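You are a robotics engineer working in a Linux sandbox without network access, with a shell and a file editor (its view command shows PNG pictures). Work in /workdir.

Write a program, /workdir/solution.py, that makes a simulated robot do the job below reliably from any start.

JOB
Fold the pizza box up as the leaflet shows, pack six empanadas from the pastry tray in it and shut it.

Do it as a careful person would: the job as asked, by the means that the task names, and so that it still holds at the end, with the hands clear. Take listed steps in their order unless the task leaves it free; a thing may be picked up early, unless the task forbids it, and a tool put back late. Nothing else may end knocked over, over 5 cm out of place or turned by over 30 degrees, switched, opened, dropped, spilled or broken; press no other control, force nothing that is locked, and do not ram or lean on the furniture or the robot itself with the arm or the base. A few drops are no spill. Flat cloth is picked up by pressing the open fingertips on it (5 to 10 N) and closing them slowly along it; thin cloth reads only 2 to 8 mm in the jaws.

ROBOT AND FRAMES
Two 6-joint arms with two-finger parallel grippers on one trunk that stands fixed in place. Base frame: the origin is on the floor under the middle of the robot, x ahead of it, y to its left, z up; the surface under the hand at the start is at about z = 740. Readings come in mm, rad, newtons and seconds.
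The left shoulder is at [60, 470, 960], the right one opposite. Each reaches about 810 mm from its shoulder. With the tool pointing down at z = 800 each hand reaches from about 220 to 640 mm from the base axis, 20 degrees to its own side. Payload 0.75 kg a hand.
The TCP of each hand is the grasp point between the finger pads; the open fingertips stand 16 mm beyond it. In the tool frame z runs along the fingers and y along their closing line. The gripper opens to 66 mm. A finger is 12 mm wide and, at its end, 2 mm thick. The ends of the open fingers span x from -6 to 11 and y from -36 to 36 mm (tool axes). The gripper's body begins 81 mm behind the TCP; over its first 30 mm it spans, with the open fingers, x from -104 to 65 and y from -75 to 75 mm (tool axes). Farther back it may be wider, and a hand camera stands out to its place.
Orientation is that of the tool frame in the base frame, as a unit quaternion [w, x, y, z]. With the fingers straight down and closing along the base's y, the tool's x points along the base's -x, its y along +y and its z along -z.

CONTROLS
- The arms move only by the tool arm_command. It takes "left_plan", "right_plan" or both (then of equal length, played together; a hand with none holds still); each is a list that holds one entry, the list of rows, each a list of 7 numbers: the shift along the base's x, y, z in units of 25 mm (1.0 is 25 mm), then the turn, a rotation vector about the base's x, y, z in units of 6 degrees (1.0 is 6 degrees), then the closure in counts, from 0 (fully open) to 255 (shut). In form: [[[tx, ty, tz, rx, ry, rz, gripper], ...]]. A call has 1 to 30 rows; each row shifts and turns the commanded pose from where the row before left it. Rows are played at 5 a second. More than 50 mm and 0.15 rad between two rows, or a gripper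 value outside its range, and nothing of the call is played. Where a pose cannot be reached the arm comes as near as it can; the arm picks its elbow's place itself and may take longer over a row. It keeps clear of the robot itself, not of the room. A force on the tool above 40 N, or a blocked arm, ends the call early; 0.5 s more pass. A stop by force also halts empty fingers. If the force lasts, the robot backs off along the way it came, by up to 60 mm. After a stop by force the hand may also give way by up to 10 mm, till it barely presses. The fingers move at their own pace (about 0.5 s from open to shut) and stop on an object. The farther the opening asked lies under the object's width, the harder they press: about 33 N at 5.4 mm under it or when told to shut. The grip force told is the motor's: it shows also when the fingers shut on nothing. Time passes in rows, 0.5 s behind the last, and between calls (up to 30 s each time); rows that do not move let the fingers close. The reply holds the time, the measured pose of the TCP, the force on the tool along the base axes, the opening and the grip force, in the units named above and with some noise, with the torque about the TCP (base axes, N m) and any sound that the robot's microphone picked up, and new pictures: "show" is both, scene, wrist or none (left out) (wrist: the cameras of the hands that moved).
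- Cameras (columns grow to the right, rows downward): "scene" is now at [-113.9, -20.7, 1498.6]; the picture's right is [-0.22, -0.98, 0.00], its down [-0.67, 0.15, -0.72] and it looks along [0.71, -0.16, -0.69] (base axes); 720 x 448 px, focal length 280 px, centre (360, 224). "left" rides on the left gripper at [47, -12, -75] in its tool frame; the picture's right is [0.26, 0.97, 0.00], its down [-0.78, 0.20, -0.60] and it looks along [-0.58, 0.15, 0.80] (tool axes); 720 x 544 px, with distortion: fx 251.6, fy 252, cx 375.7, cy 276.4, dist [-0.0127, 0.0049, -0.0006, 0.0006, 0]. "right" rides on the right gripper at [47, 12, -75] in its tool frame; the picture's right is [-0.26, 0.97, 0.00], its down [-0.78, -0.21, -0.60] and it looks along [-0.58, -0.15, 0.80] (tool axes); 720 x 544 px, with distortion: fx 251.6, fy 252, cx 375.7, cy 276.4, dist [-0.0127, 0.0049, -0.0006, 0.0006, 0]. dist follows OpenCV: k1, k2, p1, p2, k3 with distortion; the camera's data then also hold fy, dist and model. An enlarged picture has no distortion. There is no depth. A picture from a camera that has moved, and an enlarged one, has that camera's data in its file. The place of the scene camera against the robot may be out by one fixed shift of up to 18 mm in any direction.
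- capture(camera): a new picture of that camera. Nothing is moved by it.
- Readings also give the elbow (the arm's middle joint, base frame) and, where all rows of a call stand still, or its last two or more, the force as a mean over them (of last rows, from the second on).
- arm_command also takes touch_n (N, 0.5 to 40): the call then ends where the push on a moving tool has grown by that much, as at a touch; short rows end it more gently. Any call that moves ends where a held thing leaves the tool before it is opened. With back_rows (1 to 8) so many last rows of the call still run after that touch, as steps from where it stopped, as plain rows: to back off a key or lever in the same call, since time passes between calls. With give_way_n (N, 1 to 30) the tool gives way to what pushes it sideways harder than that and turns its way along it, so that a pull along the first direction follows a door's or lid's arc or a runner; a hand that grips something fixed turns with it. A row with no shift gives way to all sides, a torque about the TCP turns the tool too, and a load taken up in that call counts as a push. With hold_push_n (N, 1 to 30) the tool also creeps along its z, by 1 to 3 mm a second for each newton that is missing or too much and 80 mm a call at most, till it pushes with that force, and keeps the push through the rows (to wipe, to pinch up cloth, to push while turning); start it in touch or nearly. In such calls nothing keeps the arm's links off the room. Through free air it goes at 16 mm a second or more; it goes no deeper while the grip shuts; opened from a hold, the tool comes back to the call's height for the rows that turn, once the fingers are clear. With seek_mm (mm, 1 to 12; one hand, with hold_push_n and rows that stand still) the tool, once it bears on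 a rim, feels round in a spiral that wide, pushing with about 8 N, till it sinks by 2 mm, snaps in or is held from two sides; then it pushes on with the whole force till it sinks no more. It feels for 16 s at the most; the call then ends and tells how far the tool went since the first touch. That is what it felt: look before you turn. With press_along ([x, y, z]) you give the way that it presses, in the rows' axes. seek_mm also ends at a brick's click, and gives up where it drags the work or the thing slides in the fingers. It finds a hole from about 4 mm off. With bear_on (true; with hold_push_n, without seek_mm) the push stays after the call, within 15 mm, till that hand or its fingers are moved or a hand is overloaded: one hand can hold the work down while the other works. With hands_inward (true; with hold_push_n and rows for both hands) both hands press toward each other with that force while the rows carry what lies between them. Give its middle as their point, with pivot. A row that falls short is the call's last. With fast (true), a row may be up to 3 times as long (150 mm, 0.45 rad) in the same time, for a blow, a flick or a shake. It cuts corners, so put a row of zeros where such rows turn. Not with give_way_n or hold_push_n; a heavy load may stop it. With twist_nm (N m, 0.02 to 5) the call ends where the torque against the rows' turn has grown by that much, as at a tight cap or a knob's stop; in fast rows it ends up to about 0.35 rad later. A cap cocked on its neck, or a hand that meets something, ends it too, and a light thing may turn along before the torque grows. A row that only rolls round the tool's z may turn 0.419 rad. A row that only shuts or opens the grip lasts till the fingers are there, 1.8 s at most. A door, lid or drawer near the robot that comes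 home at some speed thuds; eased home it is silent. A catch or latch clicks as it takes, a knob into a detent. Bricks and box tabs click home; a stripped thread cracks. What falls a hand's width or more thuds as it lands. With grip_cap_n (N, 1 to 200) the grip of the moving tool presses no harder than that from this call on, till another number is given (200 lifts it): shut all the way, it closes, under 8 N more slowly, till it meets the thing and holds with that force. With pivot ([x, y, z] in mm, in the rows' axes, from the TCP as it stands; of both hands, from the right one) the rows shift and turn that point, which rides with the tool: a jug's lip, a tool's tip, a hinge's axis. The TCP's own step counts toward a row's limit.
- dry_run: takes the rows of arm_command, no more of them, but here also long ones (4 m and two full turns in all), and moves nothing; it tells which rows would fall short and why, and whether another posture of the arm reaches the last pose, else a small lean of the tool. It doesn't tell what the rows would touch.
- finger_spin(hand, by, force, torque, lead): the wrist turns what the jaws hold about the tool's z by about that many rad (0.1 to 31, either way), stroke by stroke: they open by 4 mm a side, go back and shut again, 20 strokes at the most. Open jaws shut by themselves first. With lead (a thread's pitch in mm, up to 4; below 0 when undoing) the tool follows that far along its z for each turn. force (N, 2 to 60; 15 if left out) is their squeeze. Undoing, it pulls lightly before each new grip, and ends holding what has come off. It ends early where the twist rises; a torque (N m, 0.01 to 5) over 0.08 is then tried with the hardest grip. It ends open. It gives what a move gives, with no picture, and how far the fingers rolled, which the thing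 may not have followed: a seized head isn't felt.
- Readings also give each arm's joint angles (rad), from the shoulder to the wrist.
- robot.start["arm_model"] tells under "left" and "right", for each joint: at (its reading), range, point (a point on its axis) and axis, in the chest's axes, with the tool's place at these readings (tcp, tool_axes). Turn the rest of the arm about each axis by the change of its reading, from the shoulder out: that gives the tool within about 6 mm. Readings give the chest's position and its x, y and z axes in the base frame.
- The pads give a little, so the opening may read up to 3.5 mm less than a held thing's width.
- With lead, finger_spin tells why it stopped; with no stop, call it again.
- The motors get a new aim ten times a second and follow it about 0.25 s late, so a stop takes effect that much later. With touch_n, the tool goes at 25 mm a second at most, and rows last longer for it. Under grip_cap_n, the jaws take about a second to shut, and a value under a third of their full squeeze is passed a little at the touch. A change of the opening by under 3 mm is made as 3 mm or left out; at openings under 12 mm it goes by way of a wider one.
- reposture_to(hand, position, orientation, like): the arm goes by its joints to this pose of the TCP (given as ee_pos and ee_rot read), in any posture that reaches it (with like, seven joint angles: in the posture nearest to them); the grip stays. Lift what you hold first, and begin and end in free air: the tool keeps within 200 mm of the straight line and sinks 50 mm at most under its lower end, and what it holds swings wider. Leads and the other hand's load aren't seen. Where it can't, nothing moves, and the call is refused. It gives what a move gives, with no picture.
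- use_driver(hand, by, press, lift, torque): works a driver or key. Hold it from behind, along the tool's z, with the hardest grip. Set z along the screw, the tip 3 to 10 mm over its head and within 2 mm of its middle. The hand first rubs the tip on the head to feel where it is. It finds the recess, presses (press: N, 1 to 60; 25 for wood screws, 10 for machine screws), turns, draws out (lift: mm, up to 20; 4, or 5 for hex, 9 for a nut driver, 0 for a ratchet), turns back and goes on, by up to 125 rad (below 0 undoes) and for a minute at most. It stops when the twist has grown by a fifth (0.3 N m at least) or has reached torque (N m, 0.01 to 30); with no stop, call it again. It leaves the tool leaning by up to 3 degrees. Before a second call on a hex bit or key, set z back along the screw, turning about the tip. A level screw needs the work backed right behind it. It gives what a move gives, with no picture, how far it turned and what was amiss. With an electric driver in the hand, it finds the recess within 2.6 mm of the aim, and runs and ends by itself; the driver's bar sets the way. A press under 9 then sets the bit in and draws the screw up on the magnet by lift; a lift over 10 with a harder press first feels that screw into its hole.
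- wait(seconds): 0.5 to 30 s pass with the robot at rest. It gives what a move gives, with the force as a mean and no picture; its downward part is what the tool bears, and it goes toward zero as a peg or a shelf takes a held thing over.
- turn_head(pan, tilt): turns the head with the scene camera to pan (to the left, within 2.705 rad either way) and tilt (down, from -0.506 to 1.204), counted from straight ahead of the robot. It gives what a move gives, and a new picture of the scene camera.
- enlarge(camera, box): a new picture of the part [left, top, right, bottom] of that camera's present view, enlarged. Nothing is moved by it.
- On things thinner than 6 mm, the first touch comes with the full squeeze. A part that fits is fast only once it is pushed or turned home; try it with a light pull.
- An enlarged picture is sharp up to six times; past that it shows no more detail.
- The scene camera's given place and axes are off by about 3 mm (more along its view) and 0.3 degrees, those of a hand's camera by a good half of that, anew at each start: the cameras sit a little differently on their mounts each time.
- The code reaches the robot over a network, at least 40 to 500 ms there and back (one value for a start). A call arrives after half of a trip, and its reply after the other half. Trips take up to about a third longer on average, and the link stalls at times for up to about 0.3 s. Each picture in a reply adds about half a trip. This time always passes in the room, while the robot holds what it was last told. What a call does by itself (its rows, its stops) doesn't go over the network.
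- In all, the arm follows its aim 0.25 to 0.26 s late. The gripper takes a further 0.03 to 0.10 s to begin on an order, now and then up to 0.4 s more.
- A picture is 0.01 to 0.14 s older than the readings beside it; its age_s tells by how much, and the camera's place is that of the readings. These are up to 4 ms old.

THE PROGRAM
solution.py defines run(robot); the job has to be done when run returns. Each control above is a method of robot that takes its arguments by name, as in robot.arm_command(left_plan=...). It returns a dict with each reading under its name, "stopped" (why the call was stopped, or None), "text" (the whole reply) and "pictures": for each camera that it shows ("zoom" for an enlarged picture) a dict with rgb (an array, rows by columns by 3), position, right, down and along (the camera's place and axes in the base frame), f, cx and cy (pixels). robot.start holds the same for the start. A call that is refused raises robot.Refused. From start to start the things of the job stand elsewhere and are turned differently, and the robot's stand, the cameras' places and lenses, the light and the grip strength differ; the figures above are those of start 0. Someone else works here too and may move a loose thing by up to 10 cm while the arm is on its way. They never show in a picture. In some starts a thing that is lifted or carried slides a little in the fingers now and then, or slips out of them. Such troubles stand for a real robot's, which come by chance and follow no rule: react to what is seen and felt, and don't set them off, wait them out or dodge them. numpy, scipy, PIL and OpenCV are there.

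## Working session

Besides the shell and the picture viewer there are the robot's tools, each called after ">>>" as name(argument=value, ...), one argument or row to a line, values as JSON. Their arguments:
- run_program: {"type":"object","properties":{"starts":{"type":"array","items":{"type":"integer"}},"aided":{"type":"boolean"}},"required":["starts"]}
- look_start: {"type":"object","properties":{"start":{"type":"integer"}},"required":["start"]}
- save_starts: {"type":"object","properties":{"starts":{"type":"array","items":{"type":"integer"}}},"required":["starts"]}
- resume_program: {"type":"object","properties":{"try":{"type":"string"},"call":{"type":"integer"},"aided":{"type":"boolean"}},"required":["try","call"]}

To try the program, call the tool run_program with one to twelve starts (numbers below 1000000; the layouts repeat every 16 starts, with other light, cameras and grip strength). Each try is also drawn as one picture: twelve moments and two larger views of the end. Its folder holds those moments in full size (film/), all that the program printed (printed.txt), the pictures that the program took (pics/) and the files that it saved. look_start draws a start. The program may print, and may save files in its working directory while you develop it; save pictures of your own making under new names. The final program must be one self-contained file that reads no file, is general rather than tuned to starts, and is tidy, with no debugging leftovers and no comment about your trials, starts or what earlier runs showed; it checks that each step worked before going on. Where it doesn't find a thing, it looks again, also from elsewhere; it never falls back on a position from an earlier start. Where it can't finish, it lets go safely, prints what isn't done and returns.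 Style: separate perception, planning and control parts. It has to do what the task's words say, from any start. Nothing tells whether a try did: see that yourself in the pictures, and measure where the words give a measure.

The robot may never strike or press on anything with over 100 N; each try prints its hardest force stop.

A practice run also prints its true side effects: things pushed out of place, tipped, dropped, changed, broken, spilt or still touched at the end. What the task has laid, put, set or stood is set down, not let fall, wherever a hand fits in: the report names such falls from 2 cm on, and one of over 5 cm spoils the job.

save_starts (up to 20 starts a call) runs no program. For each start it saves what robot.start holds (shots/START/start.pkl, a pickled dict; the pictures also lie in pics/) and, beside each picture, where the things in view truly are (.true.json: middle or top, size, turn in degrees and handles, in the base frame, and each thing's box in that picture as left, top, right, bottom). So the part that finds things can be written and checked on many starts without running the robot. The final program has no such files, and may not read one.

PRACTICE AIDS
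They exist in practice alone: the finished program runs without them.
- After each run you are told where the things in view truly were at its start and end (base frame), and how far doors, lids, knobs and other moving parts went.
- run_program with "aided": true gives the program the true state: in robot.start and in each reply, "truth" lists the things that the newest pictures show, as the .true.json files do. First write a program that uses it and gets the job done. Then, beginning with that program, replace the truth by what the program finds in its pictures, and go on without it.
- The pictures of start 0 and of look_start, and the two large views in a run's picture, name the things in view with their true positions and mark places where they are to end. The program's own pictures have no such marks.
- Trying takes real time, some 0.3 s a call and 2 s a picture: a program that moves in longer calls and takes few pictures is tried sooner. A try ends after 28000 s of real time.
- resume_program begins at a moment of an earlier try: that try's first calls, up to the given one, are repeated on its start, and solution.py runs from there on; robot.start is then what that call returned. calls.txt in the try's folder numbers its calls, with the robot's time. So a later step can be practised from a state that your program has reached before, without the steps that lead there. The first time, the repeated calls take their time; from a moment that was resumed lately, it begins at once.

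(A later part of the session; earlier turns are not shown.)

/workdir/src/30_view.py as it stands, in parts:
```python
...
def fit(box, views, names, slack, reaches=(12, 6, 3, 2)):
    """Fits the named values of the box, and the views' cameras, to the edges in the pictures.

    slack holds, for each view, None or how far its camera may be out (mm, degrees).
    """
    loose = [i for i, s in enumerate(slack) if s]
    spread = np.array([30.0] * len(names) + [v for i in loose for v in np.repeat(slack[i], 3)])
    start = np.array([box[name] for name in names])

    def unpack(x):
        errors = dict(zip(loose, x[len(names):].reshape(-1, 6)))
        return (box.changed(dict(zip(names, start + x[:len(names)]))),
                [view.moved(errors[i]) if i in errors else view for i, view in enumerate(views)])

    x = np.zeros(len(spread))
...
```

```bash
cd /workdir; sed -n 1,170p dev/sk.py
```

```text
TABLE=740.
def now(S,name):
    a=[t['now'] for t in S.r['truth'] if t['name']=='pizza box '+name]
    if not a: a=[t['now'] for t in S.call('capture',camera='right')['truth'] if t['name']=='pizza box '+name]
    return a[0] if a else S.T[name]['now']
def ckpt(S,A,tag,**more):
    d={k:v for k,v in A.__dict__.items() if k!='S'}
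    pickle.dump((d,more),open(f'ck_{tag}.pkl','wb')); print('CKPT',tag,'t',S.r['time_s'],'calls',len(S.log)); S.save()
def restore(robot,path):
    S=H(robot); A=Arm(S,'right',np.zeros(13)); d,more=pickle.load(open(path,'rb')); A.__dict__.update(d); return S,A,more
class Site:
    """hinge at the origin, the flap lies toward -x"""
    def __init__(s,S,A,P,ang,L,sA):
        s.S,s.A,s.P,s.ang,s.L,s.sA=S,A,P,ang,L,sA; s.z=3.; s.find()
    def find(s):
        org,yaw=truebox(s.S); B=rz(rad(yaw)); s.org=org+B@[*s.P,0]; s.B=B@rz(rad(s.ang))
    def tool(s,x,z,roll,gap,N=0,ask=None):
        R=s.B@ry(rad(roll))@rz(rad(-90*s.sA))@DOWN
        d=R@[0,s.sA*gap/2,16]; F=np.array([0,0,-N*1.])
        return s.org+s.B@[x,0,s.z+z]-d,R,gap if ask is None else ask,np.r_[F,np.cross(d,F)/1000]
    def tips(s): return [s.B.T@(t-s.org) for t in s.A.tips()][::-s.sA]
    def rep(s,n):
        t=s.tips(); r=s.S.r
        print(f" {n} A {t[0][0]:.1f},{t[0][2]-s.z:.1f} r {deg(np.arctan2(t[1][2]-t[0][2],t[0][0]-t[1][0])):.1f} g {r['right_finger_gap']} n {r['right_finger_force']} F",(s.B.T@r['right_force']).round()[[0,2]],'q5',int(deg(s.A.q[4])),s.S.angles().split('box')[0],end='|')
    def span(s,a,phi,roll):
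        p,f=rad(roll),rad(phi); return a*np.cos(p)-1.5*np.sin(p)+s.L*np.cos(f-p)+1.5*np.sin(f-p)
    def rolled(s,a,phi0,roll0,roll):
        c=s.L*np.sin(rad(phi0-roll0))+a*(np.sin(rad(roll))-np.sin(rad(roll0)))
        return roll+deg(np.arcsin(min(c/s.L,.985)))
    def at(s,a,f,r,N,over):
        if f-r<=90: g=s.span(a,f,r); return s.tool(a,0,r,g,N,max(0,g-over))
        th=rad(f-r); d=a*np.sin(rad(r))/np.sin(th); g=a*np.cos(rad(r))+d*np.cos(th)+.5
        p,R,k,W=s.tool(a,0,r,g,N*np.interp(f,[135,160],[1,.6]),max(0,g-over))
        F=np.array([0,0,.25/d*1000*np.cos(rad(f))]); arm=R@[0,-s.sA*g/2,16]
        return p,R,k,W+np.r_[F,np.cross(arm,F)/1000]
    def land(s,a,r0,g0,first=False,up=75):
        A=s.A; tool=s.tool
        if first: A.travel(*tool(a,up,r0,g0)[:3])
        else: A.go([tool(a,up,r0,g0)],hold=0)
        A.go([tool(a,14,r0,g0)],free=True)
        for k in range(3):
            A.go([tool(a,4,r0,g0),tool(a,-3,r0,g0)],step=4,hold=1); t=s.tips()[0]; e=t[0]-a
            print(f' land {e:.1f},{t[2]-s.z:.1f} F{s.S.r["right_force"][2]:.0f}',end='')
            s.z=t[2] if t[2]>s.z-2.5 else t[2]-1
            if abs(e)<2: break
            A.bias=(A.bias[0]+s.B@[e,0,0]*.8,A.bias[1]); A.go([tool(a,14,r0,g0)],hold=0)
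    def stroke(s,phi0,target,cap,N=21,rmax=45,amax=42,first=False,wait=0,up=75):
        A=s.A; tool=s.tool; r0=-2.8 if phi0<8 else -1; f0=min(phi0,88)
        a=min(amax,62-s.span(0,f0,r0)); g0=min(66,s.span(a,f0,r0)+(4 if phi0<30 else 6))
        s.land(a,r0,g0,first,up); r1=rmax
        while r1>20 and s.rolled(a,f0,r0,r1)>target: r1-=1
        A.go([tool(a,0,r0,g0,N),s.at(a,f0,r0,N,6 if phi0<50 else 2)],hold=4,grip_cap_n=cap); print(f' a={a:.0f}',end=''); s.rep('shut'); end=0
        if not s.S.r['stopped']:
            e=s.tips()[0][0]-a
            if e<-2.5:
                a+=e; A.bias=(A.bias[0],A.bias[1]); A.go([s.at(a,f0,r0,N,6 if phi0<50 else 2)],hold=2); s.rep('again')
            rs=np.linspace(r0,r1,13)[1:]; ph=np.array([s.rolled(a,f0,r0,r) for r in rs])
            if ph[-1]-r1>52: ph+=(min(target,r1+90)-ph[-1])*np.linspace(0,1,12)**3
            way=[s.at(a,f,r,N,np.interp(r,[15,45],[8,4]) if f-r<65 else 3) for r,f in zip(rs,ph)]; end=ph[-1]
            if end>=r1+89 and a>28 and target>end: way+=[s.at(a,f,r1,N,3) for f in np.linspace(end,target,4)[1:]]; end=target
            A.go(way,hold=1); print(f' aim {end:.0f}',end=''); s.rep('roll')
        if not s.S.r['stopped']:
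            pause(s.S,wait if end>=target-1 else 1.5)
            rb=r1-(20 if end<100 else 35); fb=max(end-25,0) if end<50 else end*.55; g1=min(66,s.span(a,fb,rb)+10)
            A.go([s.at(a,min(end,r1+90),r1,N,2),s.at(a,fb,rb,N,0),tool(a,0,rb,g1,N*.6),tool(a,0,rb,g1),tool(a,8,rb,g1),tool(a,8,min(rb,10),min(66,g1+8))],hold=0)
        A.go([tool(a,up,0,66)],grip_cap_n=200,show='wrist')
def chord(S,name): return now(S,name)+(.877*now(S,'inner wall') if name=='wall top' else now(S,'wall top') if name=='inner wall' else 0)
def fold(S,A,name,P,ang,L,sA,cap,goal,target,a0=None,**k):
    s=Site(S,A,P,ang,L,sA); print('---',name); phi=chord(S,name)
    for i in range(7):
        if phi>goal: break
        s.stroke(phi,target,cap,first=i==0,**(dict(k,amax=a0) if a0 and phi<9 else k)); phi=chord(S,name); o=s.org; s.find(); print(' SET',phi,'shift',(s.B.T@(s.org-o))[:2].round())
def drag(S,A,goal,yaw1,tol=8,pts=((0,80),(0,-290))):
    for i in range(5):
        org,yaw=truebox(S); print('drag',org[:2].round(),round(yaw,1))
        P=[(org+rz(rad(yaw))@[*p,0],np.r_[goal,740]+rz(rad(yaw1))@[*p,0]) for p in pts]
        a,b=max(P,key=lambda ab:np.linalg.norm(ab[0]-ab[1]))
        if np.linalg.norm(a-b)<tol: return
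        R=rz(rad(90))@DOWN; R=ry(rad(6))@R
        def tool(p,z,N=0): return p+[0,0,z]-R@[0,0,16],R,0,np.r_[0,0,-N,0,0,0]
        A.travel(*tool(a,80)[:3]); A.go([tool(a,14)],free=True); A.go([tool(a,1),tool(a,3,6)],step=5,hold=0)
        b=b+(b-a)*.05+(b-a)/np.linalg.norm(b-a)*2
        A.go([tool(b,3,6),tool(b,3),tool(b,80)],step=10,turn=.04)
def ear(S,A,name,sx,sy,over,flip,N=4,wait=5):
    org,yaw=truebox(S); B=rz(rad(yaw))@ry(rad(sx*(90-now(S,name.split()[0]+' side')))); Hh=org+rz(rad(yaw))@[126.5*sx,108.2*sy,1.5]; print('---',name)
    def tool(th,z,gap,N=0):
        Q=B@rz(rad(th*sx*sy)); return Hh+Q@[0,34*sy,z+16],Q@rz(rad(90*flip))@DOWN,gap,np.r_[0,0,-N,0,0,0]
    A.travel(*tool(0,75,26)[:3]); A.go([tool(0,60,26)],free=True); A.go([tool(0,22,26)],free=True)
    A.go([tool(0,22,0)],hold=3,grip_cap_n=15); print(S.angles())
    A.go([tool(t,22,0,N) for t in np.linspace(0,over,16)],turn=.14); print(S.angles(),S.r['right_force'])
    S.call('wait',seconds=wait)
    A.go([tool(t,22,0) for t in np.linspace(over,over*.6,6)]+[tool(over*.6,22,22)],turn=.14,hold=1,grip_cap_n=200); A.go([tool(over*.6,75,22)],show='wrist'); print(S.angles())
def rejoin(robot,path):
    S,A,m=restore(robot,path); h=A.h
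    A.q=A.q_read(); A.cmd=fk(h,A.q-SAG*gravity(h,A.q)); A.goal=A.true(); A.bias=(np.zeros(3),np.eye(3)); A.gap=S.r[h+'_finger_gap']; A.W=np.zeros(6); A.load=np.zeros(6)
    return S,A,m
def pause(S,t):
    while t>0: S.call('wait',seconds=max(.5,min(t,30))); t-=30
def u2(a): return np.array([-np.cos(rad(a)),np.sin(rad(a))])
def allang(S):
    r=S.call('capture',camera='scene'); d={t['name'].replace('pizza box ',''):t for t in r['truth']}
    ab=lambda n:''.join(w[0] for w in n.split())
    return ' '.join(f"{ab(n)}={t['now']:.0f}" for n,t in sorted(d.items()) if 'now' in t and abs(t['now'])>.9)+' box %.0f,%.0f,%.0f y%.0f t%s'%(*d['pizza box']['centre'],d['pizza box']['yaw']%360-180,d['pizza box']['tilt'])
def srep(s,n):
    t=s.tips(); r=s.S.r
    print(n,'A',t[0][[0,2]].round(1),'B',t[1][[0,2]].round(1),'g',r['right_finger_gap'],'n',r['right_finger_force'],'F',(s.B.T@r['right_force']).round()[[0,2]],allang(s.S))
def apex(th): return np.array([0,1.5])+49.3*u2(th)
def raise_front(S,A,dbg=True):
    s=Site(S,A,(0,111.6),-90,52,-1); s.z=0; th0=now(S,'front wall'); ps0=chord(S,'wall top')
    def st(th,ps,gap,N=0,a=20,ask=None):
        o=th+ps; P=apex(th)+a*u2(o)+gap/2*u2(o+90); return s.tool(P[0],P[1],o-90,gap,N,ask)
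    A.travel(*st(th0,ps0,22,a=100)[:3]); A.go([st(th0,ps0,22,a=66)],free=True); A.go([st(th0,ps0,22)],free=True,show='wrist'); srep(s,'in')
    A.go([st(th0,ps0,3,ask=0)],hold=4,grip_cap_n=30); srep(s,'grip')
    for th,ps,N in ((20,max(ps0,50),2),(45,60,2),(68,68,4),(80,64,12),(92,55,16)):
        A.go([st(th,ps,3,N,ask=0)],step=6,show='wrist'); srep(s,(th,ps))
    pause(S,8); srep(s,'held')
    A.go([st(75,55,3,4,ask=0),st(52,46,3,0,ask=0),st(52,46,22)],grip_cap_n=200); A.go([st(52,46,22,a=80)],show='wrist'); srep(s,'out')
def lock_front(S,A):
    s=Site(S,A,(0,111.6),-90,52,-1); s.z=0; th0=now(S,'front wall'); ps0=chord(S,'wall top')
    def st(th,top,inn,roll,gap,N,dx=0,lift=0,a=37):
        o=th+top+inn; H2=apex(th)+6.6*u2(th+top); face=roll+110
        if o<face: P=H2+47*u2(o)+1.5*u2(o-90)-17*u2(face)
        else: P=H2+(a-6.6)*u2(o)+1.5*u2(o-90)
        if o<200: P=P-2*u2(roll+180)
        if gap is None: gap=P[0]+1.5
        return s.tool(P[0]+dx-lift*.6,P[1]+lift,roll,gap,N)
    A.travel(*st(th0,ps0,0,35,46,0,lift=50)[:3]); A.go([st(th0,ps0,0,35,46,0,lift=12)],free=True,show='wrist'); srep(s,'hover')
    for k in ((th0,ps0,0,35,46,0),(56,62,0,35,46,4,2),(68,68,0,35,46,5,4),(80,68,2,30,46,6,6),(91,68,4,15,46,6,8),(91,82,10,0,46,6,8),(91,85,30,0,None,6,8),(91,86,55,0,None,6,8),(90,88,78,0,None,6,8),(90,90,90,0,None,6,8)):
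        A.go([st(*k)],step=5,show='wrist',grip_cap_n=25); srep(s,k[:3])
        if S.r['stopped']: break
    else:
        p,R,g,W=st(*k); A.go([(p,R,0,W)],hold=3,show='wrist'); srep(s,'shut')
    p,R=A.goal; A.go([(p,R,max(30,A.gap))],hold=2); A.go([(p+[0,0,90],R,66)],show='wrist'); srep(s,'up')
def lock2(S,A,a=30):
    s=Site(S,A,(0,111.6),-90,52,-1); s.z=0; th0=now(S,'front wall'); t0=now(S,'wall top'); i0=now(S,'inner wall')
    def st(th,top,inn,roll,gap,N,dx=0,lift=0):
        o=th+top+inn; H2=apex(th)+6.6*u2(th+top); P=H2+a*u2(o)+1.5*u2(o-90)
        if o<200: P=P-1*u2(roll+180)
        if gap is None: gap=P[0]+1.5
        return s.tool(P[0]+dx-lift*.3,P[1]+lift,roll,gap,N)
    A.travel(*st(th0,t0,i0,-10,50,0,lift=50)[:3]); A.go([st(th0,t0,i0,-10,50,0,lift=12)],free=True,show='wrist'); srep(s,'hover')
    for k in ((th0,t0,i0,-10,50,0),(58,3,96,-10,50,3,2),(70,4,97,-10,50,5,4),(82,5,97,-8,48,6,6),(91,5,97,-5,42,6,8),(91,8,120,0,None,6,8),(91,20,130,0,None,8,8),(91,50,115,0,None,8,8),(90,75,100,0,None,8,8),(90,90,90,0,None,8,8)):
        A.go([st(*k)],step=5,show='wrist',grip_cap_n=30); srep(s,k[:3])
        if S.r['stopped']: break
    else:
        p,R,g,W=st(*k); A.go([(p,R,0,W)],hold=3,show='wrist'); srep(s,'shut')
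    p,R=A.goal; A.go([(p,R,max(30,A.gap))],hold=2); A.go([(p+[0,0,90],R,66)],show='wrist'); srep(s,'up')
def lock3(S,A,a=30):
    s=Site(S,A,(0,111.6),-90,52,-1); s.z=0; th0=now(S,'front wall'); t0=now(S,'wall top'); i0=now(S,'inner wall')
    def st(th,top,inn,roll,gap,N,dx=0,lift=0):
        o=th+top+inn; H2=apex(th)+6.6*u2(th+top); P=H2+a*u2(o)+1.5*u2(o-90)
        if o<200: P=P-1*u2(roll+180)
        if gap is None: gap=P[0]+1.5
        return s.tool(P[0]+dx-lift*.3,P[1]+lift,roll,gap,N)
    A.travel(*st(th0,t0,i0,-10,50,0,lift=50)[:3]); A.go([st(th0,t0,i0,-10,50,0,lift=12)],free=True)
    A.go([st(*k) for k in ((th0,t0,i0,-10,50,0),(58,3,96,-10,50,3,2),(70,4,97,-10,50,5,4),(82,5,97,-8,48,6,6))],step=5); srep(s,'82')
    A.go([st(*k) for k in ((91,5,97,-5,42,6,8),(91,8,120,0,None,6,7))],step=5,grip_cap_n=40); srep(s,'120')
    if S.r['stopped']: return
    A.go([st(*k) for k in ((91,20,130,0,None,8,6),(91,50,115,0,None,8,5),(90,75,100,0,None,8,5),(90,90,90,0,None,8,5))],step=5); srep(s,'down')
    p,R,g,W=st(90,90,90,0,None,8,5); A.go([(p,R,0,W)],hold=3); srep(s,'shut')
    tA=s.tips()[0]; xB=tA[0]-8.5; l=51-tA[2]
    for ro in (0,6,12,18,24,30):
        g=(8.5+l*np.sin(rad(ro)))/np.cos(rad(ro)); z=51-l*np.cos(rad(ro))-g*np.sin(rad(ro))
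        A.go([s.tool(xB+8.5,z,ro,g,20,0)],step=5,show='wrist'); srep(s,ro)
    A.go([s.tool(xB+8.5,z,0,20)],grip_cap_n=200,hold=2); srep(s,'open')
    p,R=A.goal; A.go([(p,R,40)],hold=1); A.go([(p+[0,0,90],R,66)],show='wrist'); srep(s,'up')
def wall_last(S,A,a=5,N=21):
    s=Site(S,A,(0,111.6),-90,52,-1); f0=now(S,'front wall'); r0=-1; s.z=5
    g0=66; s.land(a,r0,g0,True,110)
    A.go([s.tool(a,0,r0,g0,N)],hold=1); srep(s,'landed')
```

```bash
cd /workdir; sed -n 171,321p dev/sk.py
```

```text
    A.go([s.tool(a,0,r0,g0,N)]+[s.at(a,f0,r0,N,2)],hold=4,grip_cap_n=25); srep(s,'shut')
    way=[s.at(a,min(89,s.rolled(a,f0,r0,r)),r,N,3) for r in np.linspace(r0,38,10)[1:]]
    A.go(way); srep(s,'up')
    for r in (28,18,8,0):
        A.go([s.at(a,90,r,N,5)],show='wrist'); srep(s,r)
    pause(S,8); srep(s,'held')
    A.go([s.tool(a,0,0,50,N),s.tool(a,0,0,60)],grip_cap_n=200); srep(s,'open'); A.go([s.tool(a+10,110,0,66)],show='wrist'); srep(s,'out')
def lock4(S,A,e=26):
    s=Site(S,A,(0,111.6),-90,52,-1); s.z=0; th0=now(S,'front wall'); ps0=chord(S,'wall top'); a=53.6-e
    def st(th,top,inn,roll,gap,N,dx=0,lift=0,a=a):
        o=th+top+inn; H2=apex(th)+6.6*u2(th+top); face=roll+110
        if o<face: P=H2+47*u2(o)+1.5*u2(o-90)-e*u2(face)
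        else: P=H2+(a-6.6)*u2(o)+1.5*u2(o-90)
        if o<200: P=P-2*u2(roll+180)
        if gap is None: gap=P[0]+1.5
        return s.tool(P[0]+dx-lift*.6,P[1]+lift,roll,gap,N)
    A.travel(*st(th0,ps0,0,35,46,0,lift=50)[:3]); A.go([st(th0,ps0,0,35,46,0,lift=12)],free=True,show='wrist'); srep(s,'hover')
    for k in ((th0,ps0,0,35,46,0),(54,66,0,35,46,3,2),(66,72,0,35,46,4,4),(80,72,2,30,46,6,6),(91,72,4,15,46,6,8),(91,88,8,0,46,8,8),(91,92,30,0,None,10,8),(91,92,55,0,None,8,7),(90,92,76,0,None,8,6),(90,90,90,0,None,8,6)):
        A.go([st(*k)],step=5,show='wrist',grip_cap_n=30); srep(s,k[:3])
        if S.r['stopped']: break
    else:
        p,R,g,W=st(*k); A.go([(p,R,0,W)],hold=3,show='wrist'); srep(s,'shut')
    p,R=A.goal; A.go([(p,R,max(30,A.gap))],hold=2); A.go([(p+[0,0,90],R,66)],show='wrist'); srep(s,'up')
PAR[3,'left']=[0.84,-0.14,-0.08,-1.93,-3.01,-2.71,-8.89,-0.65,-0.8,-0.01,-0.02,0.04,-0.04]
def front_tool(org,B,X,sA,finger,x,z,roll,gap,F=(0,0),tilt=0,ask=None):
    """finger +1 inner, -1 outer; x inward of the front hinge"""
    Bs=B@rz(rad(-90)); R=B@ry(rad(tilt))@rz(rad(-90))@ry(rad(roll))@rz(rad(-90*sA))@DOWN
    d=R@[0,sA*finger*gap/2,16]; f=Bs@[F[0],0,F[1]]
    return org+B@[X,111.6-x,z]-d,R,gap if ask is None else ask,np.r_[f,np.cross(d,f)/1000]
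def frep(S,arms,org,B,n):
    out=[n]
    for A in arms:
        t=[B.T@(t-org) for t in A.tips()]; t.sort(key=lambda p:p[1]); F=B.T@S.r[A.h+'_force']
        out+=[A.h[0].upper(),' '.join(f'{111.6-p[1]:.1f},{p[2]:.1f}' for p in t),f'X{t[0][0]:.0f} F{F[1]:.0f},{F[2]:.0f} n{S.r[A.h+"_finger_force"]:.0f}']
    print(*out,allang(S))
def two_hand(S,A,L):
    org,yaw=truebox(S); B=rz(rad(yaw)); rep=lambda n:frep(S,(A,L),org,B,n)
    Rt=lambda *a,**k:front_tool(org,B,75,-1,1,*a,tilt=8,**k); Lt=lambda *a,**k:front_tool(org,B,-75,1,-1,*a,tilt=-15,**k)
    def onstrip(th,t,i,a,off=0):
        o=th+t+i; return apex(th)+6.6*u2(th+t)+(a-6.6)*u2(o)+(1.5+off)*u2(o-90)
    def Lw(th,t,i,F,a=31,off=0):
        o=th+t+i; P=onstrip(th,t,i,a,off) if o>54 else onstrip(th,t,i,53.6)-(53.6-a)*u2(54)+off*u2(-36)
        return Lt(*P,np.interp(o,[60,140,180],[-36,-40,-45]),np.interp(o,[130,165],[66,8]),F*u2(o+90))
    A.travel(*Rt(150,80,10,0)[:3]); truebox(S); t0=now(S,'wall top'); A.go([Rt(150,16,10,0)],free=True); A.go([Rt(150,3,10,0),Rt(150,3,10,0,(0,-16))],step=5)
    p,R=L.true(); L.travel(p+[0,-60,30],rz(rad(-90))@DOWN); L.travel(*Lt(-110,130,-25,66)[:3]); L.go([Lw(0,t0,0,0,a=80,off=8)],free=True)
    L.go([Lw(0,t0,0,0,a=50,off=5)],free=True); L.go([Lw(0,t0,0,0,a=33,off=4)],free=True,show='wrist'); rep('under')
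    for k in ((0,t0+6,0,0),(6,50,0,2),(15,60,0,5),(28,62,0,5),(42,62,0,5),(58,62,0,5),(72,62,0,5),(84,62,0,5,32),(92,64,0,6,34),(92,78,0,7,36),(91,90,0,8,37),(91,92,15,13,37)):
        L.go([Lw(*k)],step=8,show='wrist' if k[0] in (42,92,91) else None,free=k[0]<80); rep((k[:3],onstrip(*k[:3],k[4] if len(k)>4 else 31).round()))
        if S.r['stopped']: return
    ckpt(S,A,'held',L={k:v for k,v in L.__dict__.items() if k!='S'})
    A.go([Rt(150,3,10,0),Rt(150,90,10,0)],hold=0); A.go([Rt(40,85,-8,50)],free=True,show='both'); rep('over')
    def Rw(i,F,gap=None,off=0,roll=0,ask=None):
        P=onstrip(90,90,i,37,off); g=gap or (P[0]+1.5)/np.cos(rad(roll)); return Rt(*P,roll,g,F*u2(270+i)*[0,1],ask=ask)
    for k in (Rw(15,0,50,3,-5),Rw(25,8),Rw(40,8)):
        A.go([k],step=6,show='wrist'); rep('R')
    L.go([Lw(91,92,15,0,37,10),Lt(-20,100,-40,8),Lt(-110,160,-25,8)]); rep('L off')
    for k in (Rw(55,7),Rw(72,5),Rw(90,5),Rw(90,5,ask=0)):
        A.go([k],step=6,show='wrist',grip_cap_n=30,hold=2); rep('R')
    p,R=A.goal; A.go([(p,R,30)],hold=2); A.go([(p+[0,0,90],R,66)],show='both'); rep('up')
def both(robot,path):
    S,A,m=restore(robot,path); L=Arm(S,'left',PAR[3,'left']); L.__dict__.update(m['L']); return S,A,L
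def ck2(S,A,L,tag): ckpt(S,A,tag,L={k:v for k,v in L.__dict__.items() if k!='S'})
def brep(S,arms,org,B,n):
    out=[n]
    for A in arms:
        p,R=A.true(); out+=[A.h[0].upper(),(B.T@(p+16*R[:,2]-org)).round(),'F',(B.T@S.r[A.h+'_force']).round(),'g',S.r[A.h+'_finger_gap']]
    print(*out,allang(S))
def emps(S): return [(np.array(t['centre']),t['yaw'],t['tilt']) for t in S.call('capture',camera='scene')['truth'] if t['name']=='empanada']
def grip_pose(c,yaw,lean,spin):
    R=rz(rad(yaw))@ry(rad(lean))@rz(rad(spin))@DOWN
    return np.array([c[0],c[1],c[2]-4.])-R@[0,0,8],R
def reach(A,p,R):
    if np.linalg.norm(p-199.7*R[:,2]-shoulder(A.h))>586: return None
    try: return A.joints(p,R)
    except RuntimeError: return None
def plan_move(A,c,yaw,c2,yaw2,maxlean=34):
    best=None
    for lean in range(-maxlean,maxlean+1,2):
        for spin in (0,180):
            for t in (0,180):
                a,b=grip_pose(c,yaw,lean,spin),grip_pose(c2,yaw2+t,lean,spin); qa,qb=reach(A,*a),reach(A,*b)
                if qa is None or qb is None: continue
                cost=abs(lean)+5*abs(qa-qb).sum()+3*abs(qa[5])+3*abs(qb[5])
                if best is None or cost<best[0]: best=(cost,a,b,lean)
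    return best
def move_emp(S,A,a,b,cap=4):
    up=lambda q,z,g:(q[0]+[0,0,z],q[1],g)
    A.travel(*up(a,90,66)); A.go([up(a,40,66)],free=True); A.go([up(a,8,66)],free=True); A.go([up(a,0,66)],free=True)
    r=A.go([up(a,0,0)],hold=6,grip_cap_n=cap); print(' grip',r[A.h+'_finger_gap'],r[A.h+'_finger_force'],end='')
    r=A.go([up(a,90,0)],show='wrist'); print(' up',r[A.h+'_finger_gap'],r[A.h+'_finger_force'],[(t['centre'],t['tilt']) for t in r['truth'] if t['name']=='empanada' and t['centre'][2]>790],end='')
    r=A.travel(*up(b,90,0)); A.go([up(b,25,0)],free=True); A.go([up(b,8,0)],free=True); r=A.go([up(b,0,0)]); print(' down',r[A.h+'_finger_gap'],A.true()[0]-b[0])
    A.go([up(b,0,56)],hold=2,grip_cap_n=200); A.go([up(b,90,56)])
def rejoin_arm(A):
    h=A.h; S=A.S; A.q=A.q_read(); A.cmd=fk(h,A.q-SAG*gravity(h,A.q)); A.goal=A.true(); A.bias=(np.zeros(3),np.eye(3)); A.gap=S.r[h+'_finger_gap']; A.W=np.zeros(6); A.load=np.zeros(6)
def lidang(S):
    T={}
    for c in ('scene','right','left'):
        T.update({t['name'].replace('pizza box ',''):t for t in S.call('capture',camera=c)['truth']})
        if 'back wall' in T and 'lid' in T: break
    ab=lambda n:''.join(w[0] for w in n.split())
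    return ' '.join(f"{ab(n)}={t['now']:.1f}" for n,t in sorted(T.items()) if 'now' in t and any(w in n for w in ('lid','back','side')))+(' box %.0f,%.0f,%.0f'%tuple(T['pizza box']['centre']) if 'pizza box' in T else '')
def lift_back(S,A,L,top=72):
    org,yaw=truebox(S); B=rz(rad(yaw)); rep=lambda n:brep(S,(A,L),org,B,n)
    RL=B@rx(rad(-33))@rz(rad(-90))@DOWN
    def Lt(z,g,N=0,back=0): return org+B@[-126.5,40,z]-(16+back)*RL[:,2],RL,g,np.r_[0,0,-N,0,0,0]
    L.travel(*Lt(30,36,back=90)[:3]); L.go([Lt(30,36,back=45)],free=True); L.go([Lt(30,36)],free=True); L.go([Lt(30,36)],free=True)
    L.go([Lt(30,0)],hold=5,grip_cap_n=25); L.go([Lt(30,0,10)])
    def Rt(phi,g,up=0,s=150):
        Q=B@rx(rad(-phi)); R=B@rx(rad(-phi*.42))@ry(rad(7))@rz(rad(90))@DOWN
        return org+B@[0,-111.6,1.5]+Q@[-119,-49.3-s,24]-(8+up)*R[:,2],R,g
    A.travel(*Rt(0,26,80)); A.go([Rt(0,26,35)],free=True); A.go([Rt(0,26)],free=True); A.go([Rt(0,0)],hold=5,grip_cap_n=8)
    A.go([Rt(f,0) for f in np.linspace(0,top,14)[1:]],step=12); rep('top'); pause(S,8)
    A.go([Rt(f,0) for f in np.linspace(top,26,8)[1:]]); A.go([Rt(26,26)],hold=2,grip_cap_n=200); A.go([Rt(26,26,70)]); print(lidang(S))
    p,R=L.goal; L.go([(p,R,0),(p,R,30)],hold=3,grip_cap_n=200); L.go([(p-60*R[:,2],R,30)]); print(allang(S))
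def move_emp(S,A,a,b,cap=4):
    up=lambda q,z,g:(q[0]+[0,0,z],q[1],g); G=lambda:S.r[A.h+'_finger_gap']
    A.travel(*up(a,90,66)); A.go([up(a,40,66)],free=True); A.go([up(a,8,66)],free=True); A.go([up(a,0,62)],free=True)
    r=A.go([up(a,0,0)],hold=8,grip_cap_n=cap)
    for i in range(5):
        g=G(); A.go([],hold=2)
        if abs(g-G())<.5: break
    print(' grip',G(),i,end='')
    r=A.go([up(a,90,0)]); print(' up',G(),end='')
    r=A.travel(*up(b,90,0)); A.go([up(b,25,0)],free=True); A.go([up(b,8,0)],free=True); r=A.go([up(b,0,0)]); print(' down',G())
    A.go([up(b,0,56)],hold=2,grip_cap_n=200); A.go([up(b,90,56)])
Lhome=(np.array([300,330,960.]),rz(rad(-90))@DOWN,66); Rhome=(np.array([380,-250,1000.]),DOWN,66)
def pack(S,A,L):
    L.travel(*Lhome); A.travel(*Rhome)
    E=sorted(emps(S),key=lambda e:np.hypot(e[0][0]-60,e[0][1]+470)); first=E[0]
    for e,(X,Y) in zip(E,[(52,-62),(-52,-62),(52,-4),(-52,-4),(52,54),(-52,54)]):
        org,yaw=truebox(S); B=rz(rad(yaw)); slot=org+B@[X,Y,17]; m=plan_move(A,e[0],e[1],slot,yaw)
        if m is None:
            k=plan_move(L,e[0],e[1],first[0],first[1]); print('relay',k[3],end=''); move_emp(S,L,k[1],k[2]); L.travel(*Lhome)
            e=min(emps(S),key=lambda e:np.linalg.norm(e[0]-first[0])); m=plan_move(A,e[0],e[1],slot,yaw)
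        print('pack',m[3],org[:2].round(),end=''); move_emp(S,A,m[1],m[2]); A.travel(*Rhome)
    org,yaw=truebox(S); print([((B.T@(e[0]-org)).round(),e[1],e[2]) for e in emps(S)],allang(S))
def lidtools(S,A,L):
    org,yaw=truebox(S); B=rz(rad(yaw))
    def tip(Y,z,lean=45,F=(0,0),X=0):
        R=B@rx(rad(lean))@rz(rad(90))@DOWN; return org+B@[X,Y,z]-16*R[:,2],R,0,np.r_[B@[0,*F],0,0,0]
    def on(bw,l,s=188,N=0):
        P=np.array([-111.6,1.5])+49.3*u2(bw)+s*u2(bw+l)+2*u2(bw+l-90); return tip(*P,np.interp(bw+l,[60,150],[45,30]),(0,-N))
    def Ltip(Y,z,F=(0,0),X=-20):
        R=B@rx(rad(-48))@DOWN; return org+B@[X,Y,z]-16*R[:,2],R,0,np.r_[B@[0,*F],0,0,0]
    def onflap(al,th,d=27,off=0,N=0,bw=89):
        P=np.array([-111.6,1.5])+49.3*u2(bw)+213.1*u2(180-al)+d*u2(180-al+th)+(2+off)*u2(90-al+th); return Ltip(*P,N*u2(-al))
    def rep(n):
        o=[n]
        for a in (A,L): p,R=a.true(); o+=[(B.T@(p+16*R[:,2]-org))[1:].round(),(B.T@S.r[a.h+'_force'])[1:].round()]
        print(*o,lidang(S))
    return tip,on,Ltip,onflap,rep
```

```bash
cd /workdir; for e in 26 28 29 32 33 34 39 42; do echo "#### e$e"; cat dev/e$e.py; done; cat dev/harness.py
```

```text
#### e26
def run(robot):
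    S=H(robot); A=Arm(S,'right',np.zeros(13)); org,yaw=truebox(S)
    calibrate(A,org,yaw)
    drag(S,A,np.array([420,-340]),0)
    fold(S,A,'left side',(126.5,60),180,49.5,1,11,85,144,wait=15)
    drag(S,A,np.array([445,-340]),0)
    fold(S,A,'right side',(-126.5,10),0,49.5,-1,12,85,144,wait=15)
    ckpt(S,A,'sides')
    ear(S,A,'right front ear',-1,1,152,1)
    ear(S,A,'right back ear',-1,-1,152,-1)
    drag(S,A,np.array([410,-370]),0)
    ear(S,A,'left back ear',1,-1,152,1)
    ear(S,A,'left front ear',1,1,152,-1)
    ckpt(S,A,'ears')
    fold(S,A,'inner wall',(0,167.5),-90,47,-1,12,84,146,a0=2.5,wait=8)
    ckpt(S,A,'top')
    if now(S,'wall top')>30: return
    fold(S,A,'front wall',(0,111.6),-90,57.5,-1,12,47,89,wait=8,up=105,amax=14)
    ckpt(S,A,'front')
    lock3(S,A)
    ckpt(S,A,'lock')
#### e28
def run(robot):
    S=H(robot); L=Arm(S,'left',np.zeros(13)); org,yaw=truebox(S)
    views=[((-40,230,170),-30,0,180),((-70,200,110),-50,-15,200),((-70,130,110),-50,-10,190),((-90,170,140),-45,0,240),((-20,220,130),-45,-10,270),((-60,150,90),-55,-10,190)]
    p,R=L.true(); L.travel(p+[0,-60,30],rz(rad(-90))@DOWN)
    calibrate(L,org,yaw,views)
    print(L.q)
    S.save()
#### e29
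def run(robot):
    S,A,_=rejoin(robot,'/workdir/runs/036_start3/ck_ears.pkl'); L=Arm(S,'left',PAR[3,'left'])
    drag(S,A,np.array([392,-295]),0)
    fold(S,A,'wall top',(0,160.9),-90,53.6,-1,12,33,85,wait=2)
    ckpt(S,A,'top')
    two_hand(S,A,L)
    ckpt(S,A,'lock')
#### e32
def run(robot):
    S,A,m=restore(robot,'/workdir/runs/042_start3/ck_held.pkl'); L=Arm(S,'left',PAR[3,'left']); L.__dict__.update(m['L'])
    org,yaw=truebox(S); B=rz(rad(yaw)); rep=lambda n:frep(S,(A,),org,B,n)
    Rt=lambda *a,**k:front_tool(org,B,75,-1,1,*a,tilt=8,**k)
    A.go([Rt(150,3,10,0),Rt(150,90,10,0)],hold=0); A.go([Rt(41,85,0,56)],free=True); A.go([Rt(41,56,0,56)],free=True)
    A.go([Rt(x,z,0,g,(0,-N)) for x,z,g,N in ((41,42,56,4),(40,36,54,10),(38,30,50,12),(35,24,45,10))],step=6); rep('R')
    A.go([Rt(33,22,0,36,(0,-7))],step=6,grip_cap_n=200); rep('B')
    p,R=L.goal; L.go([(p+[0,0,60],R,L.gap),(p+[0,120,110],R,L.gap)]); rep('L off')
    for x,z,g,N in ((30,15,32,9),(26,11,28,11),(23,9,25,11),(23,9,25,11)):
        A.go([Rt(x,z,0,g,(0,-N),ask=max(0,g-3))],step=6,hold=2); rep('R')
    A.go([Rt(22,9,0,23,(0,-10),ask=0)],hold=4,show='wrist'); rep('shut')
    pause(S,8); rep('wait')
    for ro in (-8,-16,-8,0,-10,-20,0):
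        g=S.r['right_finger_gap']
        A.go([Rt(g*np.cos(rad(ro))-1.5,8-g*np.sin(rad(ro)),ro,g,(0,-6),ask=0)],hold=4,show='wrist'); rep(ro)
    p,R=A.goal; A.go([(p,R,30)],hold=2); A.go([(p+[0,0,90],R,66)],show='both'); rep('up')
    ckpt(S,A,'lock',L={k:v for k,v in L.__dict__.items() if k!='S'})
#### e33
def run(robot):
    S,A,m=restore(robot,'/workdir/runs/044_start3/ck_lock.pkl')
    org,yaw=truebox(S); B=rz(rad(yaw)); rep=lambda n:frep(S,(A,),org,B,n)
    Rt=lambda *a,**k:front_tool(org,B,30,-1,1,*a,**k)
    A.go([Rt(20,75,0,30)],free=True); A.go([Rt(20,18,0,30)],free=True); A.go([Rt(20,6,0,30)],free=True); rep('in')
    A.go([Rt(11,6,0,12,(0,-2),ask=0)],hold=5,show='wrist'); rep('shut')
    pause(S,5); rep('wait')
    for ro in (-8,0,-8,0):
        g=S.r['right_finger_gap']
        A.go([Rt(g*np.cos(rad(ro))-1.5,6-g*np.sin(rad(ro)),ro,g,(0,-3),ask=0)],hold=4,show='wrist'); rep(ro)
    p,R=A.goal; A.go([(p,R,30)],hold=2); A.go([(p+[0,0,75],R,30)],show='wrist'); rep('up')
    org,yaw=truebox(S); B=rz(rad(yaw))
    A.go([Rt(5,70,0,0)],free=True); A.go([Rt(5,60,0,0)],free=True)
    for N in (8,14,20,26):
        A.go([Rt(5,53,0,0,(0,-N))],hold=4,show='wrist'); rep(N)
    A.go([Rt(5,53,0,0),Rt(5,110,0,66)],show='both'); rep('up')
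    ckpt(S,A,'lock',**m)
#### e34
def run(robot):
    S,A,m=restore(robot,'/workdir/runs/045_start3/ck_lock.pkl')
    drag(S,A,np.array([425,-335]),0,pts=((0,50),(0,-290)))
    fold(S,A,'left lid wing',(122,-330),180,40.3,-1,11,88,158,wait=12,amax=46)
    ckpt(S,A,'w1',**m)
    fold(S,A,'right lid wing',(-122,-330),0,40.3,1,11,88,158,wait=12,amax=46)
    ckpt(S,A,'w2',**m)
    fold(S,A,'lid flap',(0,-374),90,41.2,1,11,95,166,wait=15,amax=46)
    print(allang(S))
    ckpt(S,A,'flap',**m)
#### e39
def run(robot):
    S,A,L=both(robot,'/workdir/runs/046_start3/ck_w2.pkl')
    fold(S,A,'lid flap',(0,-374),90,41.2,1,11,54,104,wait=8,amax=46,a0=10)
    L.travel(np.array([330,60,960.]),rz(rad(-90))@DOWN,30)
    drag(S,A,np.array([430,-215]),0,pts=((0,30),(0,-290)))
    lift_back(S,A,L); ck2(S,A,L,'back')
    pack(S,A,L); ck2(S,A,L,'packed')
#### e42
def run(robot):
    S,A,L=both(robot,'/workdir/runs/052_start3/ck_ajar.pkl')
    tip,on,Ltip,onflap,rep=lidtools(S,A,L); th=now(S,'lid flap'); org,yaw=truebox(S); B=rz(rad(yaw))
    def rep(n):
        S.call('capture',camera='scene'); T=S.T; o=[n]
        for a in (A,L): p,R=a.true(); o+=[(B.T@(p+16*R[:,2]-org)).round(),(B.T@S.r[a.h+'_force'])[1:].round()]
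        f=T['lid flap']; h=B.T@(np.array(f['pivot'])-org); e=B.T@(np.array(f['centre'])-org)*2-h
        print(*o,'hinge',h[1:].round(),'edge',e[1:].round(),'th',f['now'],'l',T['lid']['now'],T['pizza box']['centre'][:2],T['llw' if 0 else 'left lid wing']['now'])
    A.go([on(90,68,s) for s in (160,130,110)],step=10,free=True); rep('R at 110')
    def Lt(Y,z,N=0):
        R=B@rx(rad(-30))@DOWN; return org+B@[-30,Y+2,z]-16*R[:,2],R,0,np.r_[B@[0,-N,0],0,0,0]
    def edge(al,th,up,off=0,N=0):
        P=np.array([-111.6,50.8])+213.1*u2(180-al)+41.2*u2(180-al+th); return Lt(P[0]+1.5+off-up*np.tan(rad(10)),P[1]-up,N)
    L.travel(*edge(22,th,-20,45)[:3]); L.go([edge(22,th,28,25)],free=True); L.go([edge(22,th,28,8)],free=True); L.go([edge(22,th,28,2)],show='wrist'); rep('L on')
    for t in (70,80,90,100,106):
        L.go([edge(22,t,28,0,min(5,(t-50)/6))],step=4,show='wrist'); rep(t)
    for l,N in ((72,3),(76,5),(80,6),(83,6)):
        A.go([on(90,l,110,N)],step=4); S.call('capture',camera='left'); rep(l)
    p,R=L.goal; L.go([(p+B@[0,12,4],R,0),(p+B@[0,70,70],R,0)]); rep('L off')
    A.go([on(90,90,110,6),on(90,90,110,14)],step=5,hold=3); rep('press')
    A.go([on(90,90,110),on(90,40,110)],show='both'); rep('off'); pause(S,30); rep('30 s'); pause(S,90); rep('120 s'); print(lidang(S))
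def proj(c,P):
    P=np.asarray(P,float); d=P-c['position']
    x=d@c['right']/(d@c['along']); y=d@c['down']/(d@c['along'])
    if 'dist' in c:
        k1,k2,p1,p2,k3=c['dist']; r2=x*x+y*y
        s=1+k1*r2+k2*r2**2+k3*r2**3
        x,y=x*s+2*p1*x*y+p2*(r2+2*x*x), y*s+p1*(r2+2*y*y)+2*p2*x*y
    return np.stack([c['f']*x+c['cx'],c.get('fy',c['f'])*y+c['cy']],-1)
def counts(gap): return float(np.clip(255*(1-gap/66.),0,255))
class H:
    def __init__(s,robot):
        s.robot=robot; s.r=robot.start; s.log=[]
        s.cmd={h:pose(s.r,h) for h in SIGN}; s.gap={h:66. for h in SIGN}
        s.corr={h:(np.zeros(3),np.eye(3)) for h in SIGN}; s.T={}; s.upd(s.r)
    def upd(s,r):
        for t in r.get('truth',[]): s.T[t['name'].replace('pizza box ','')]=t
    def call(s,name='arm_command',**k):
        r=getattr(s.robot,name)(**k)
        if 'right_ee_pos' in r: s.r=r
        s.upd(r); s.log.append((name,k,{a:b for a,b in r.items() if a!='pictures'},{a:{x:y for x,y in b.items() if x!='rgb'} for a,b in r['pictures'].items()}))
        if r.get('stopped'): print('STOP',r['stopped'].split('):')[-1][:45],end='')
        for l in r['text'].split('\n'):
            if 'out of reach' in l or 'heard' in l: print('   !!',l[:150])
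        return r
    def save(s): pickle.dump(s.log,open('log.pkl','wb'))
    def true(s,h):
        p,R=pose(s.r,h); dp,dR=s.corr[h]; return p+dp,dR@R
    def go(s,h,way,step=30,turn=0.12,hold=1,**k):
        """way: list of (p,R,gap[,n]) true poses"""
        dp,dR=s.corr[h]; rows=[]; p0,R0=s.cmd[h]; g0=s.gap[h]
        for w in way:
            p,R,g=w[:3]; p=np.asarray(p,float)-dp; R=dR.T@R
            rr=rows_between(p0,R0,p,R,0,step,turn,w[3] if len(w)>3 else None)
            rows+=[r[:6]+[counts(g0+(g-g0)*(i+1)/len(rr))] for i,r in enumerate(rr)]; p0,R0,g0=p,R,g
        rows+=[[0]*6+[counts(g0)]]*hold
        show=k.pop('show',None)
        for i in range(0,len(rows),30):
            kk=dict(k); 
            if show and i+30>=len(rows): kk['show']=show
            r=s.call(**{h+'_plan':[rows[i:i+30]]},**kk)
            if r['stopped']: s.cmd[h]=pose(r,h); s.gap[h]=g0; return r
        s.cmd[h]=(p0,R0); s.gap[h]=g0
        return r
    def box(s):
        t=s.T['pizza box']; c=np.array(t['centre']); c[2]=740
        return c,t['yaw']+180
    def calib(s,h,org=None,yaw=None):
        c=s.call('capture',camera=h)['pictures'][h]
        if org is None: org,yaw=s.box()
        x,res,*_=fit(c,org,yaw); p,R=pose(s.r,h)
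        s.corr[h]=(c['position']+x[:3]+mat(x[3:])@(p-c['position'])-p,mat(x[3:]))
        print('calib',s.corr[h][0],deg(x[3:]),len(res),np.median(abs(res)).round(2))
    def angles(s,r=None):
        r=r or s.r
        ab=lambda n:''.join(w[0] for w in n.split()[2:])
        return ' '.join(f"{ab(t['name'])}={t['now']:.1f}" for t in r.get('truth',[]) if 'now' in t and s.changed(t))+' '+' '.join(f"box{t['centre']},{t['yaw']},t{t['tilt']}" for t in r.get('truth',[]) if t['name']=='pizza box')
    def changed(s,t):
        s.seen=getattr(s,'seen',{}); c=abs(s.seen.get(t['name'],0)-t['now'])>.9
        if c: s.seen[t['name']]=t['now']
        return c
    def zoom(s,P,half=80):
        c=s.robot.start['pictures']['scene'] if 'scene' in s.robot.start['pictures'] else s.scene
        u=proj(c,np.array(P,float)); w=half*c['f']/((np.array(P)-c['position'])@c['along'])
        return s.call('enlarge',camera='scene',box=[int(u[0]-1.6*w),int(u[1]-w),int(u[0]+1.6*w),int(u[1]+w)])
import builtins
_out=open('out.txt','w')
def print(*a,**k): builtins.print(*a,**k,file=_out,flush=True)
```

```bash
cd /workdir; sed -i 's/spread = np.array(\[30.0\] \* len(names) + \[v for i in loose for v in np.repeat(slack\[i\], 3)\])/spread = np.hstack([[30.0] * len(names), *(np.repeat(slack[i], 3) for i in loose)])/' src/30_view.py; cd dev; python3 t1.py
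```

```text
_start3/pics/007_right.png 152 0.83 [-1.5  1.6  2.3] [-0.2  0.1 -0. ] 0.12 0.03
_start3/pics/008_right.png 281 0.8 [-0.9 -0.   2.5] [-0.   0.1  0.3] 0.22 0.03
_start3/pics/010_right.png 234 0.76 [-3.4  0.6  1.1] [ 0.1 -0.3  0.1] 0.14 0.03
_start3/pics/036_right.png 68 0.94 [-0.8 -0.5  0.5] [0.1 0.2 0.3] 0.05 0.03
_start3/pics/045_right.png 57 0.93 [-1.1  0.1  0.3] [-0.   0.3  0.3] 0.06 0.03
_start3/pics/054_right.png 57 0.89 [-1.5  0.5  0.3] [-0.1  0.2  0.1] 0.11 0.02
_start3/pics/066_right.png 65 0.75 [-2.3  0.9 -0.1] [ 0.  -0.   0.2] 0.17 0.02
_start3/pics/081_right.png 56 0.82 [-2.3  0.1 -0.4] [ 0.1 -0.   0.1] 0.14 0.02
_start3/pics/113_right.png 79 0.76 [-2.  -1.8  0.8] [-0.1 -0.1  0.3] 0.14 0.02
_start3/pics/124_right.png 75 0.79 [-1.5 -2.1  0.9] [-0.1 -0.   0.3] 0.16 0.03
_start3/pics/133_right.png 61 0.73 [-1.3 -2.2  0.6] [-0.   0.   0.2] 0.19 0.02
_start3/pics/143_right.png 67 0.68 [-1.8 -2.9  0.9] [ 0.  -0.1  0.3] 0.11 0.02
_start3/pics/155_right.png 99 0.68 [-4.  -0.2  1.1] [-0.1 -0.1  0.2] 0.15 0.02
_start3/pics/166_right.png 149 0.72 [0.4 0.2 1.8] [-0.1  0.   0.1] 0.2 0.02
_start3/pics/198_right.png 55 0.8 [-0.7  1.4 -0.1] [-0.3 -0.3 -0.1] 0.17 0.02
_start3/pics/209_right.png 63 0.83 [-1.5  3.8  1.2] [-0.5  0.   0.1] 0.09 0.03
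_start3/pics/223_right.png 114 0.72 [-2.7  0.9 -0.8] [-0.2 -0.2  0.2] 0.15 0.03
_start3/pics/232_right.png 116 0.84 [-4.2  0.3  0.4] [-0.1 -0.3  0.3] 0.29 0.02
_start3/pics/241_right.png 75 0.7 [-3.   1.8  2. ] [-0.2  0.3  0.1] 0.18 0.02
_start3/pics/250_right.png 92 0.75 [-2.4  1.7  1.8] [-0.3  0.2 -0.3] 0.18 0.03
_start3/pics/262_right.png 148 0.68 [-1.1  1.9 -0.1] [-0.3  0.1  0.2] 0.16 0.03
_start3/pics/273_right.png 143 0.66 [-0.2  2.2 -0.9] [-0.4  0.   0.4] 0.14 0.03
_start3/pics/282_right.png 139 0.69 [-0.8  1.6 -0.8] [-0.4 -0.1  0.3] 0.14 0.03
_start3/pics/291_right.png 133 0.72 [-0.4  1.4 -0.9] [-0.4 -0.1  0.5] 0.11 0.03
_start3/pics/304_right.png 67 0.56 [-0.9 -0.1  0.8] [-0.3 -0.2  0.2] 0.22 0.02
_start3/pics/306_right.png 53 0.44 [0.4 0.3 0.3] [-0.2 -0.2 -0.2] 0.15 0.02
_start3/pics/308_right.png 50 0.45 [-0.8  0.8  1.2] [-0.1 -0.2 -0. ] 0.16 0.02
_start3/pics/310_right.png 31 0.55 [0.2 0.7 0.9] [ 0.3 -0.2 -0. ] 0.21 0.02
_start3/pics/312_right.png 36 0.59 [0.2 0.9 1.2] [ 0.1 -0.2 -0. ] 0.08 0.02
_start3/pics/314_right.png 39 0.64 [-0.1  0.8  1.4] [ 0.1 -0.3 -0.1] 0.14 0.02
_start3/pics/319_right.png 91 0.65 [-1.3  1.3  1. ] [-0.3  0.  -0.1] 0.36 0.02
_start3/pics/246_right.png 116 0.79 [-2.8  0.8 -1.2] [-0.4 -0.1  0.1] 0.13 0.03
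_start3/pics/256_right.png 116 0.82 [-4.3  0.5 -0.7] [-0.3 -0.2  0.2] 0.22 0.03
_start3/pics/263_right.png 117 0.76 [-4.4  0.8 -1.3] [-0.4 -0.2  0.3] 0.22 0.02
_start3/pics/420_right.png 68 0.84 [2.6 0.7 2.5] [ 0.1 -0.1  0.3] 0.19 0.02
_start3/pics/429_right.png 68 0.85 [2.3 0.8 2.3] [ 0.1 -0.1  0.2] 0.18 0.02
_start3/pics/436_right.png 65 0.83 [3.2 1.5 1.7] [0.  0.1 0.4] 0.16 0.03
_start3/pics/445_right.png 45 0.86 [1.5 0.4 0.9] [0.  0.1 0.2] 0.07 0.02
_start3/pics/454_right.png 69 0.85 [2.8 0.2 1.1] [-0.   0.1  0.3] 0.1 0.02
_start3/pics/463_right.png 41 0.95 [ 2.1 -0.8  1.3] [-0.2 -0.6  0.3] 0.12 0.02
_start3/pics/473_right.png 34 0.91 [ 2.4 -0.5  0.9] [-0.2 -0.6  0.4] 0.19 0.02
_start3/pics/482_right.png 29 0.97 [ 2.3 -0.7  1.1] [-0.2 -0.8  0.5] 0.23 0.02
_start3/pics/493_right.png 36 0.58 [ 0.2 -0.6  0.5] [-0.3 -0.2  0.1] 0.11 0.02
_start3/pics/503_right.png 61 0.87 [ 1.9 -0.6  0.7] [ 0.2 -0.3  0.2] 0.14 0.02
_start3/pics/512_right.png 61 0.89 [ 2.3 -0.5  0.2] [ 0.2 -0.4  0.3] 0.19 0.02
_start3/pics/521_right.png 58 0.8 [2.2 0.8 0.1] [-0.2 -0.7  0.2] 0.36 0.02
_start3/pics/530_right.png 61 0.77 [0.3 0.9 1.2] [ 0.1 -0.5  0.3] 0.06 0.02
```

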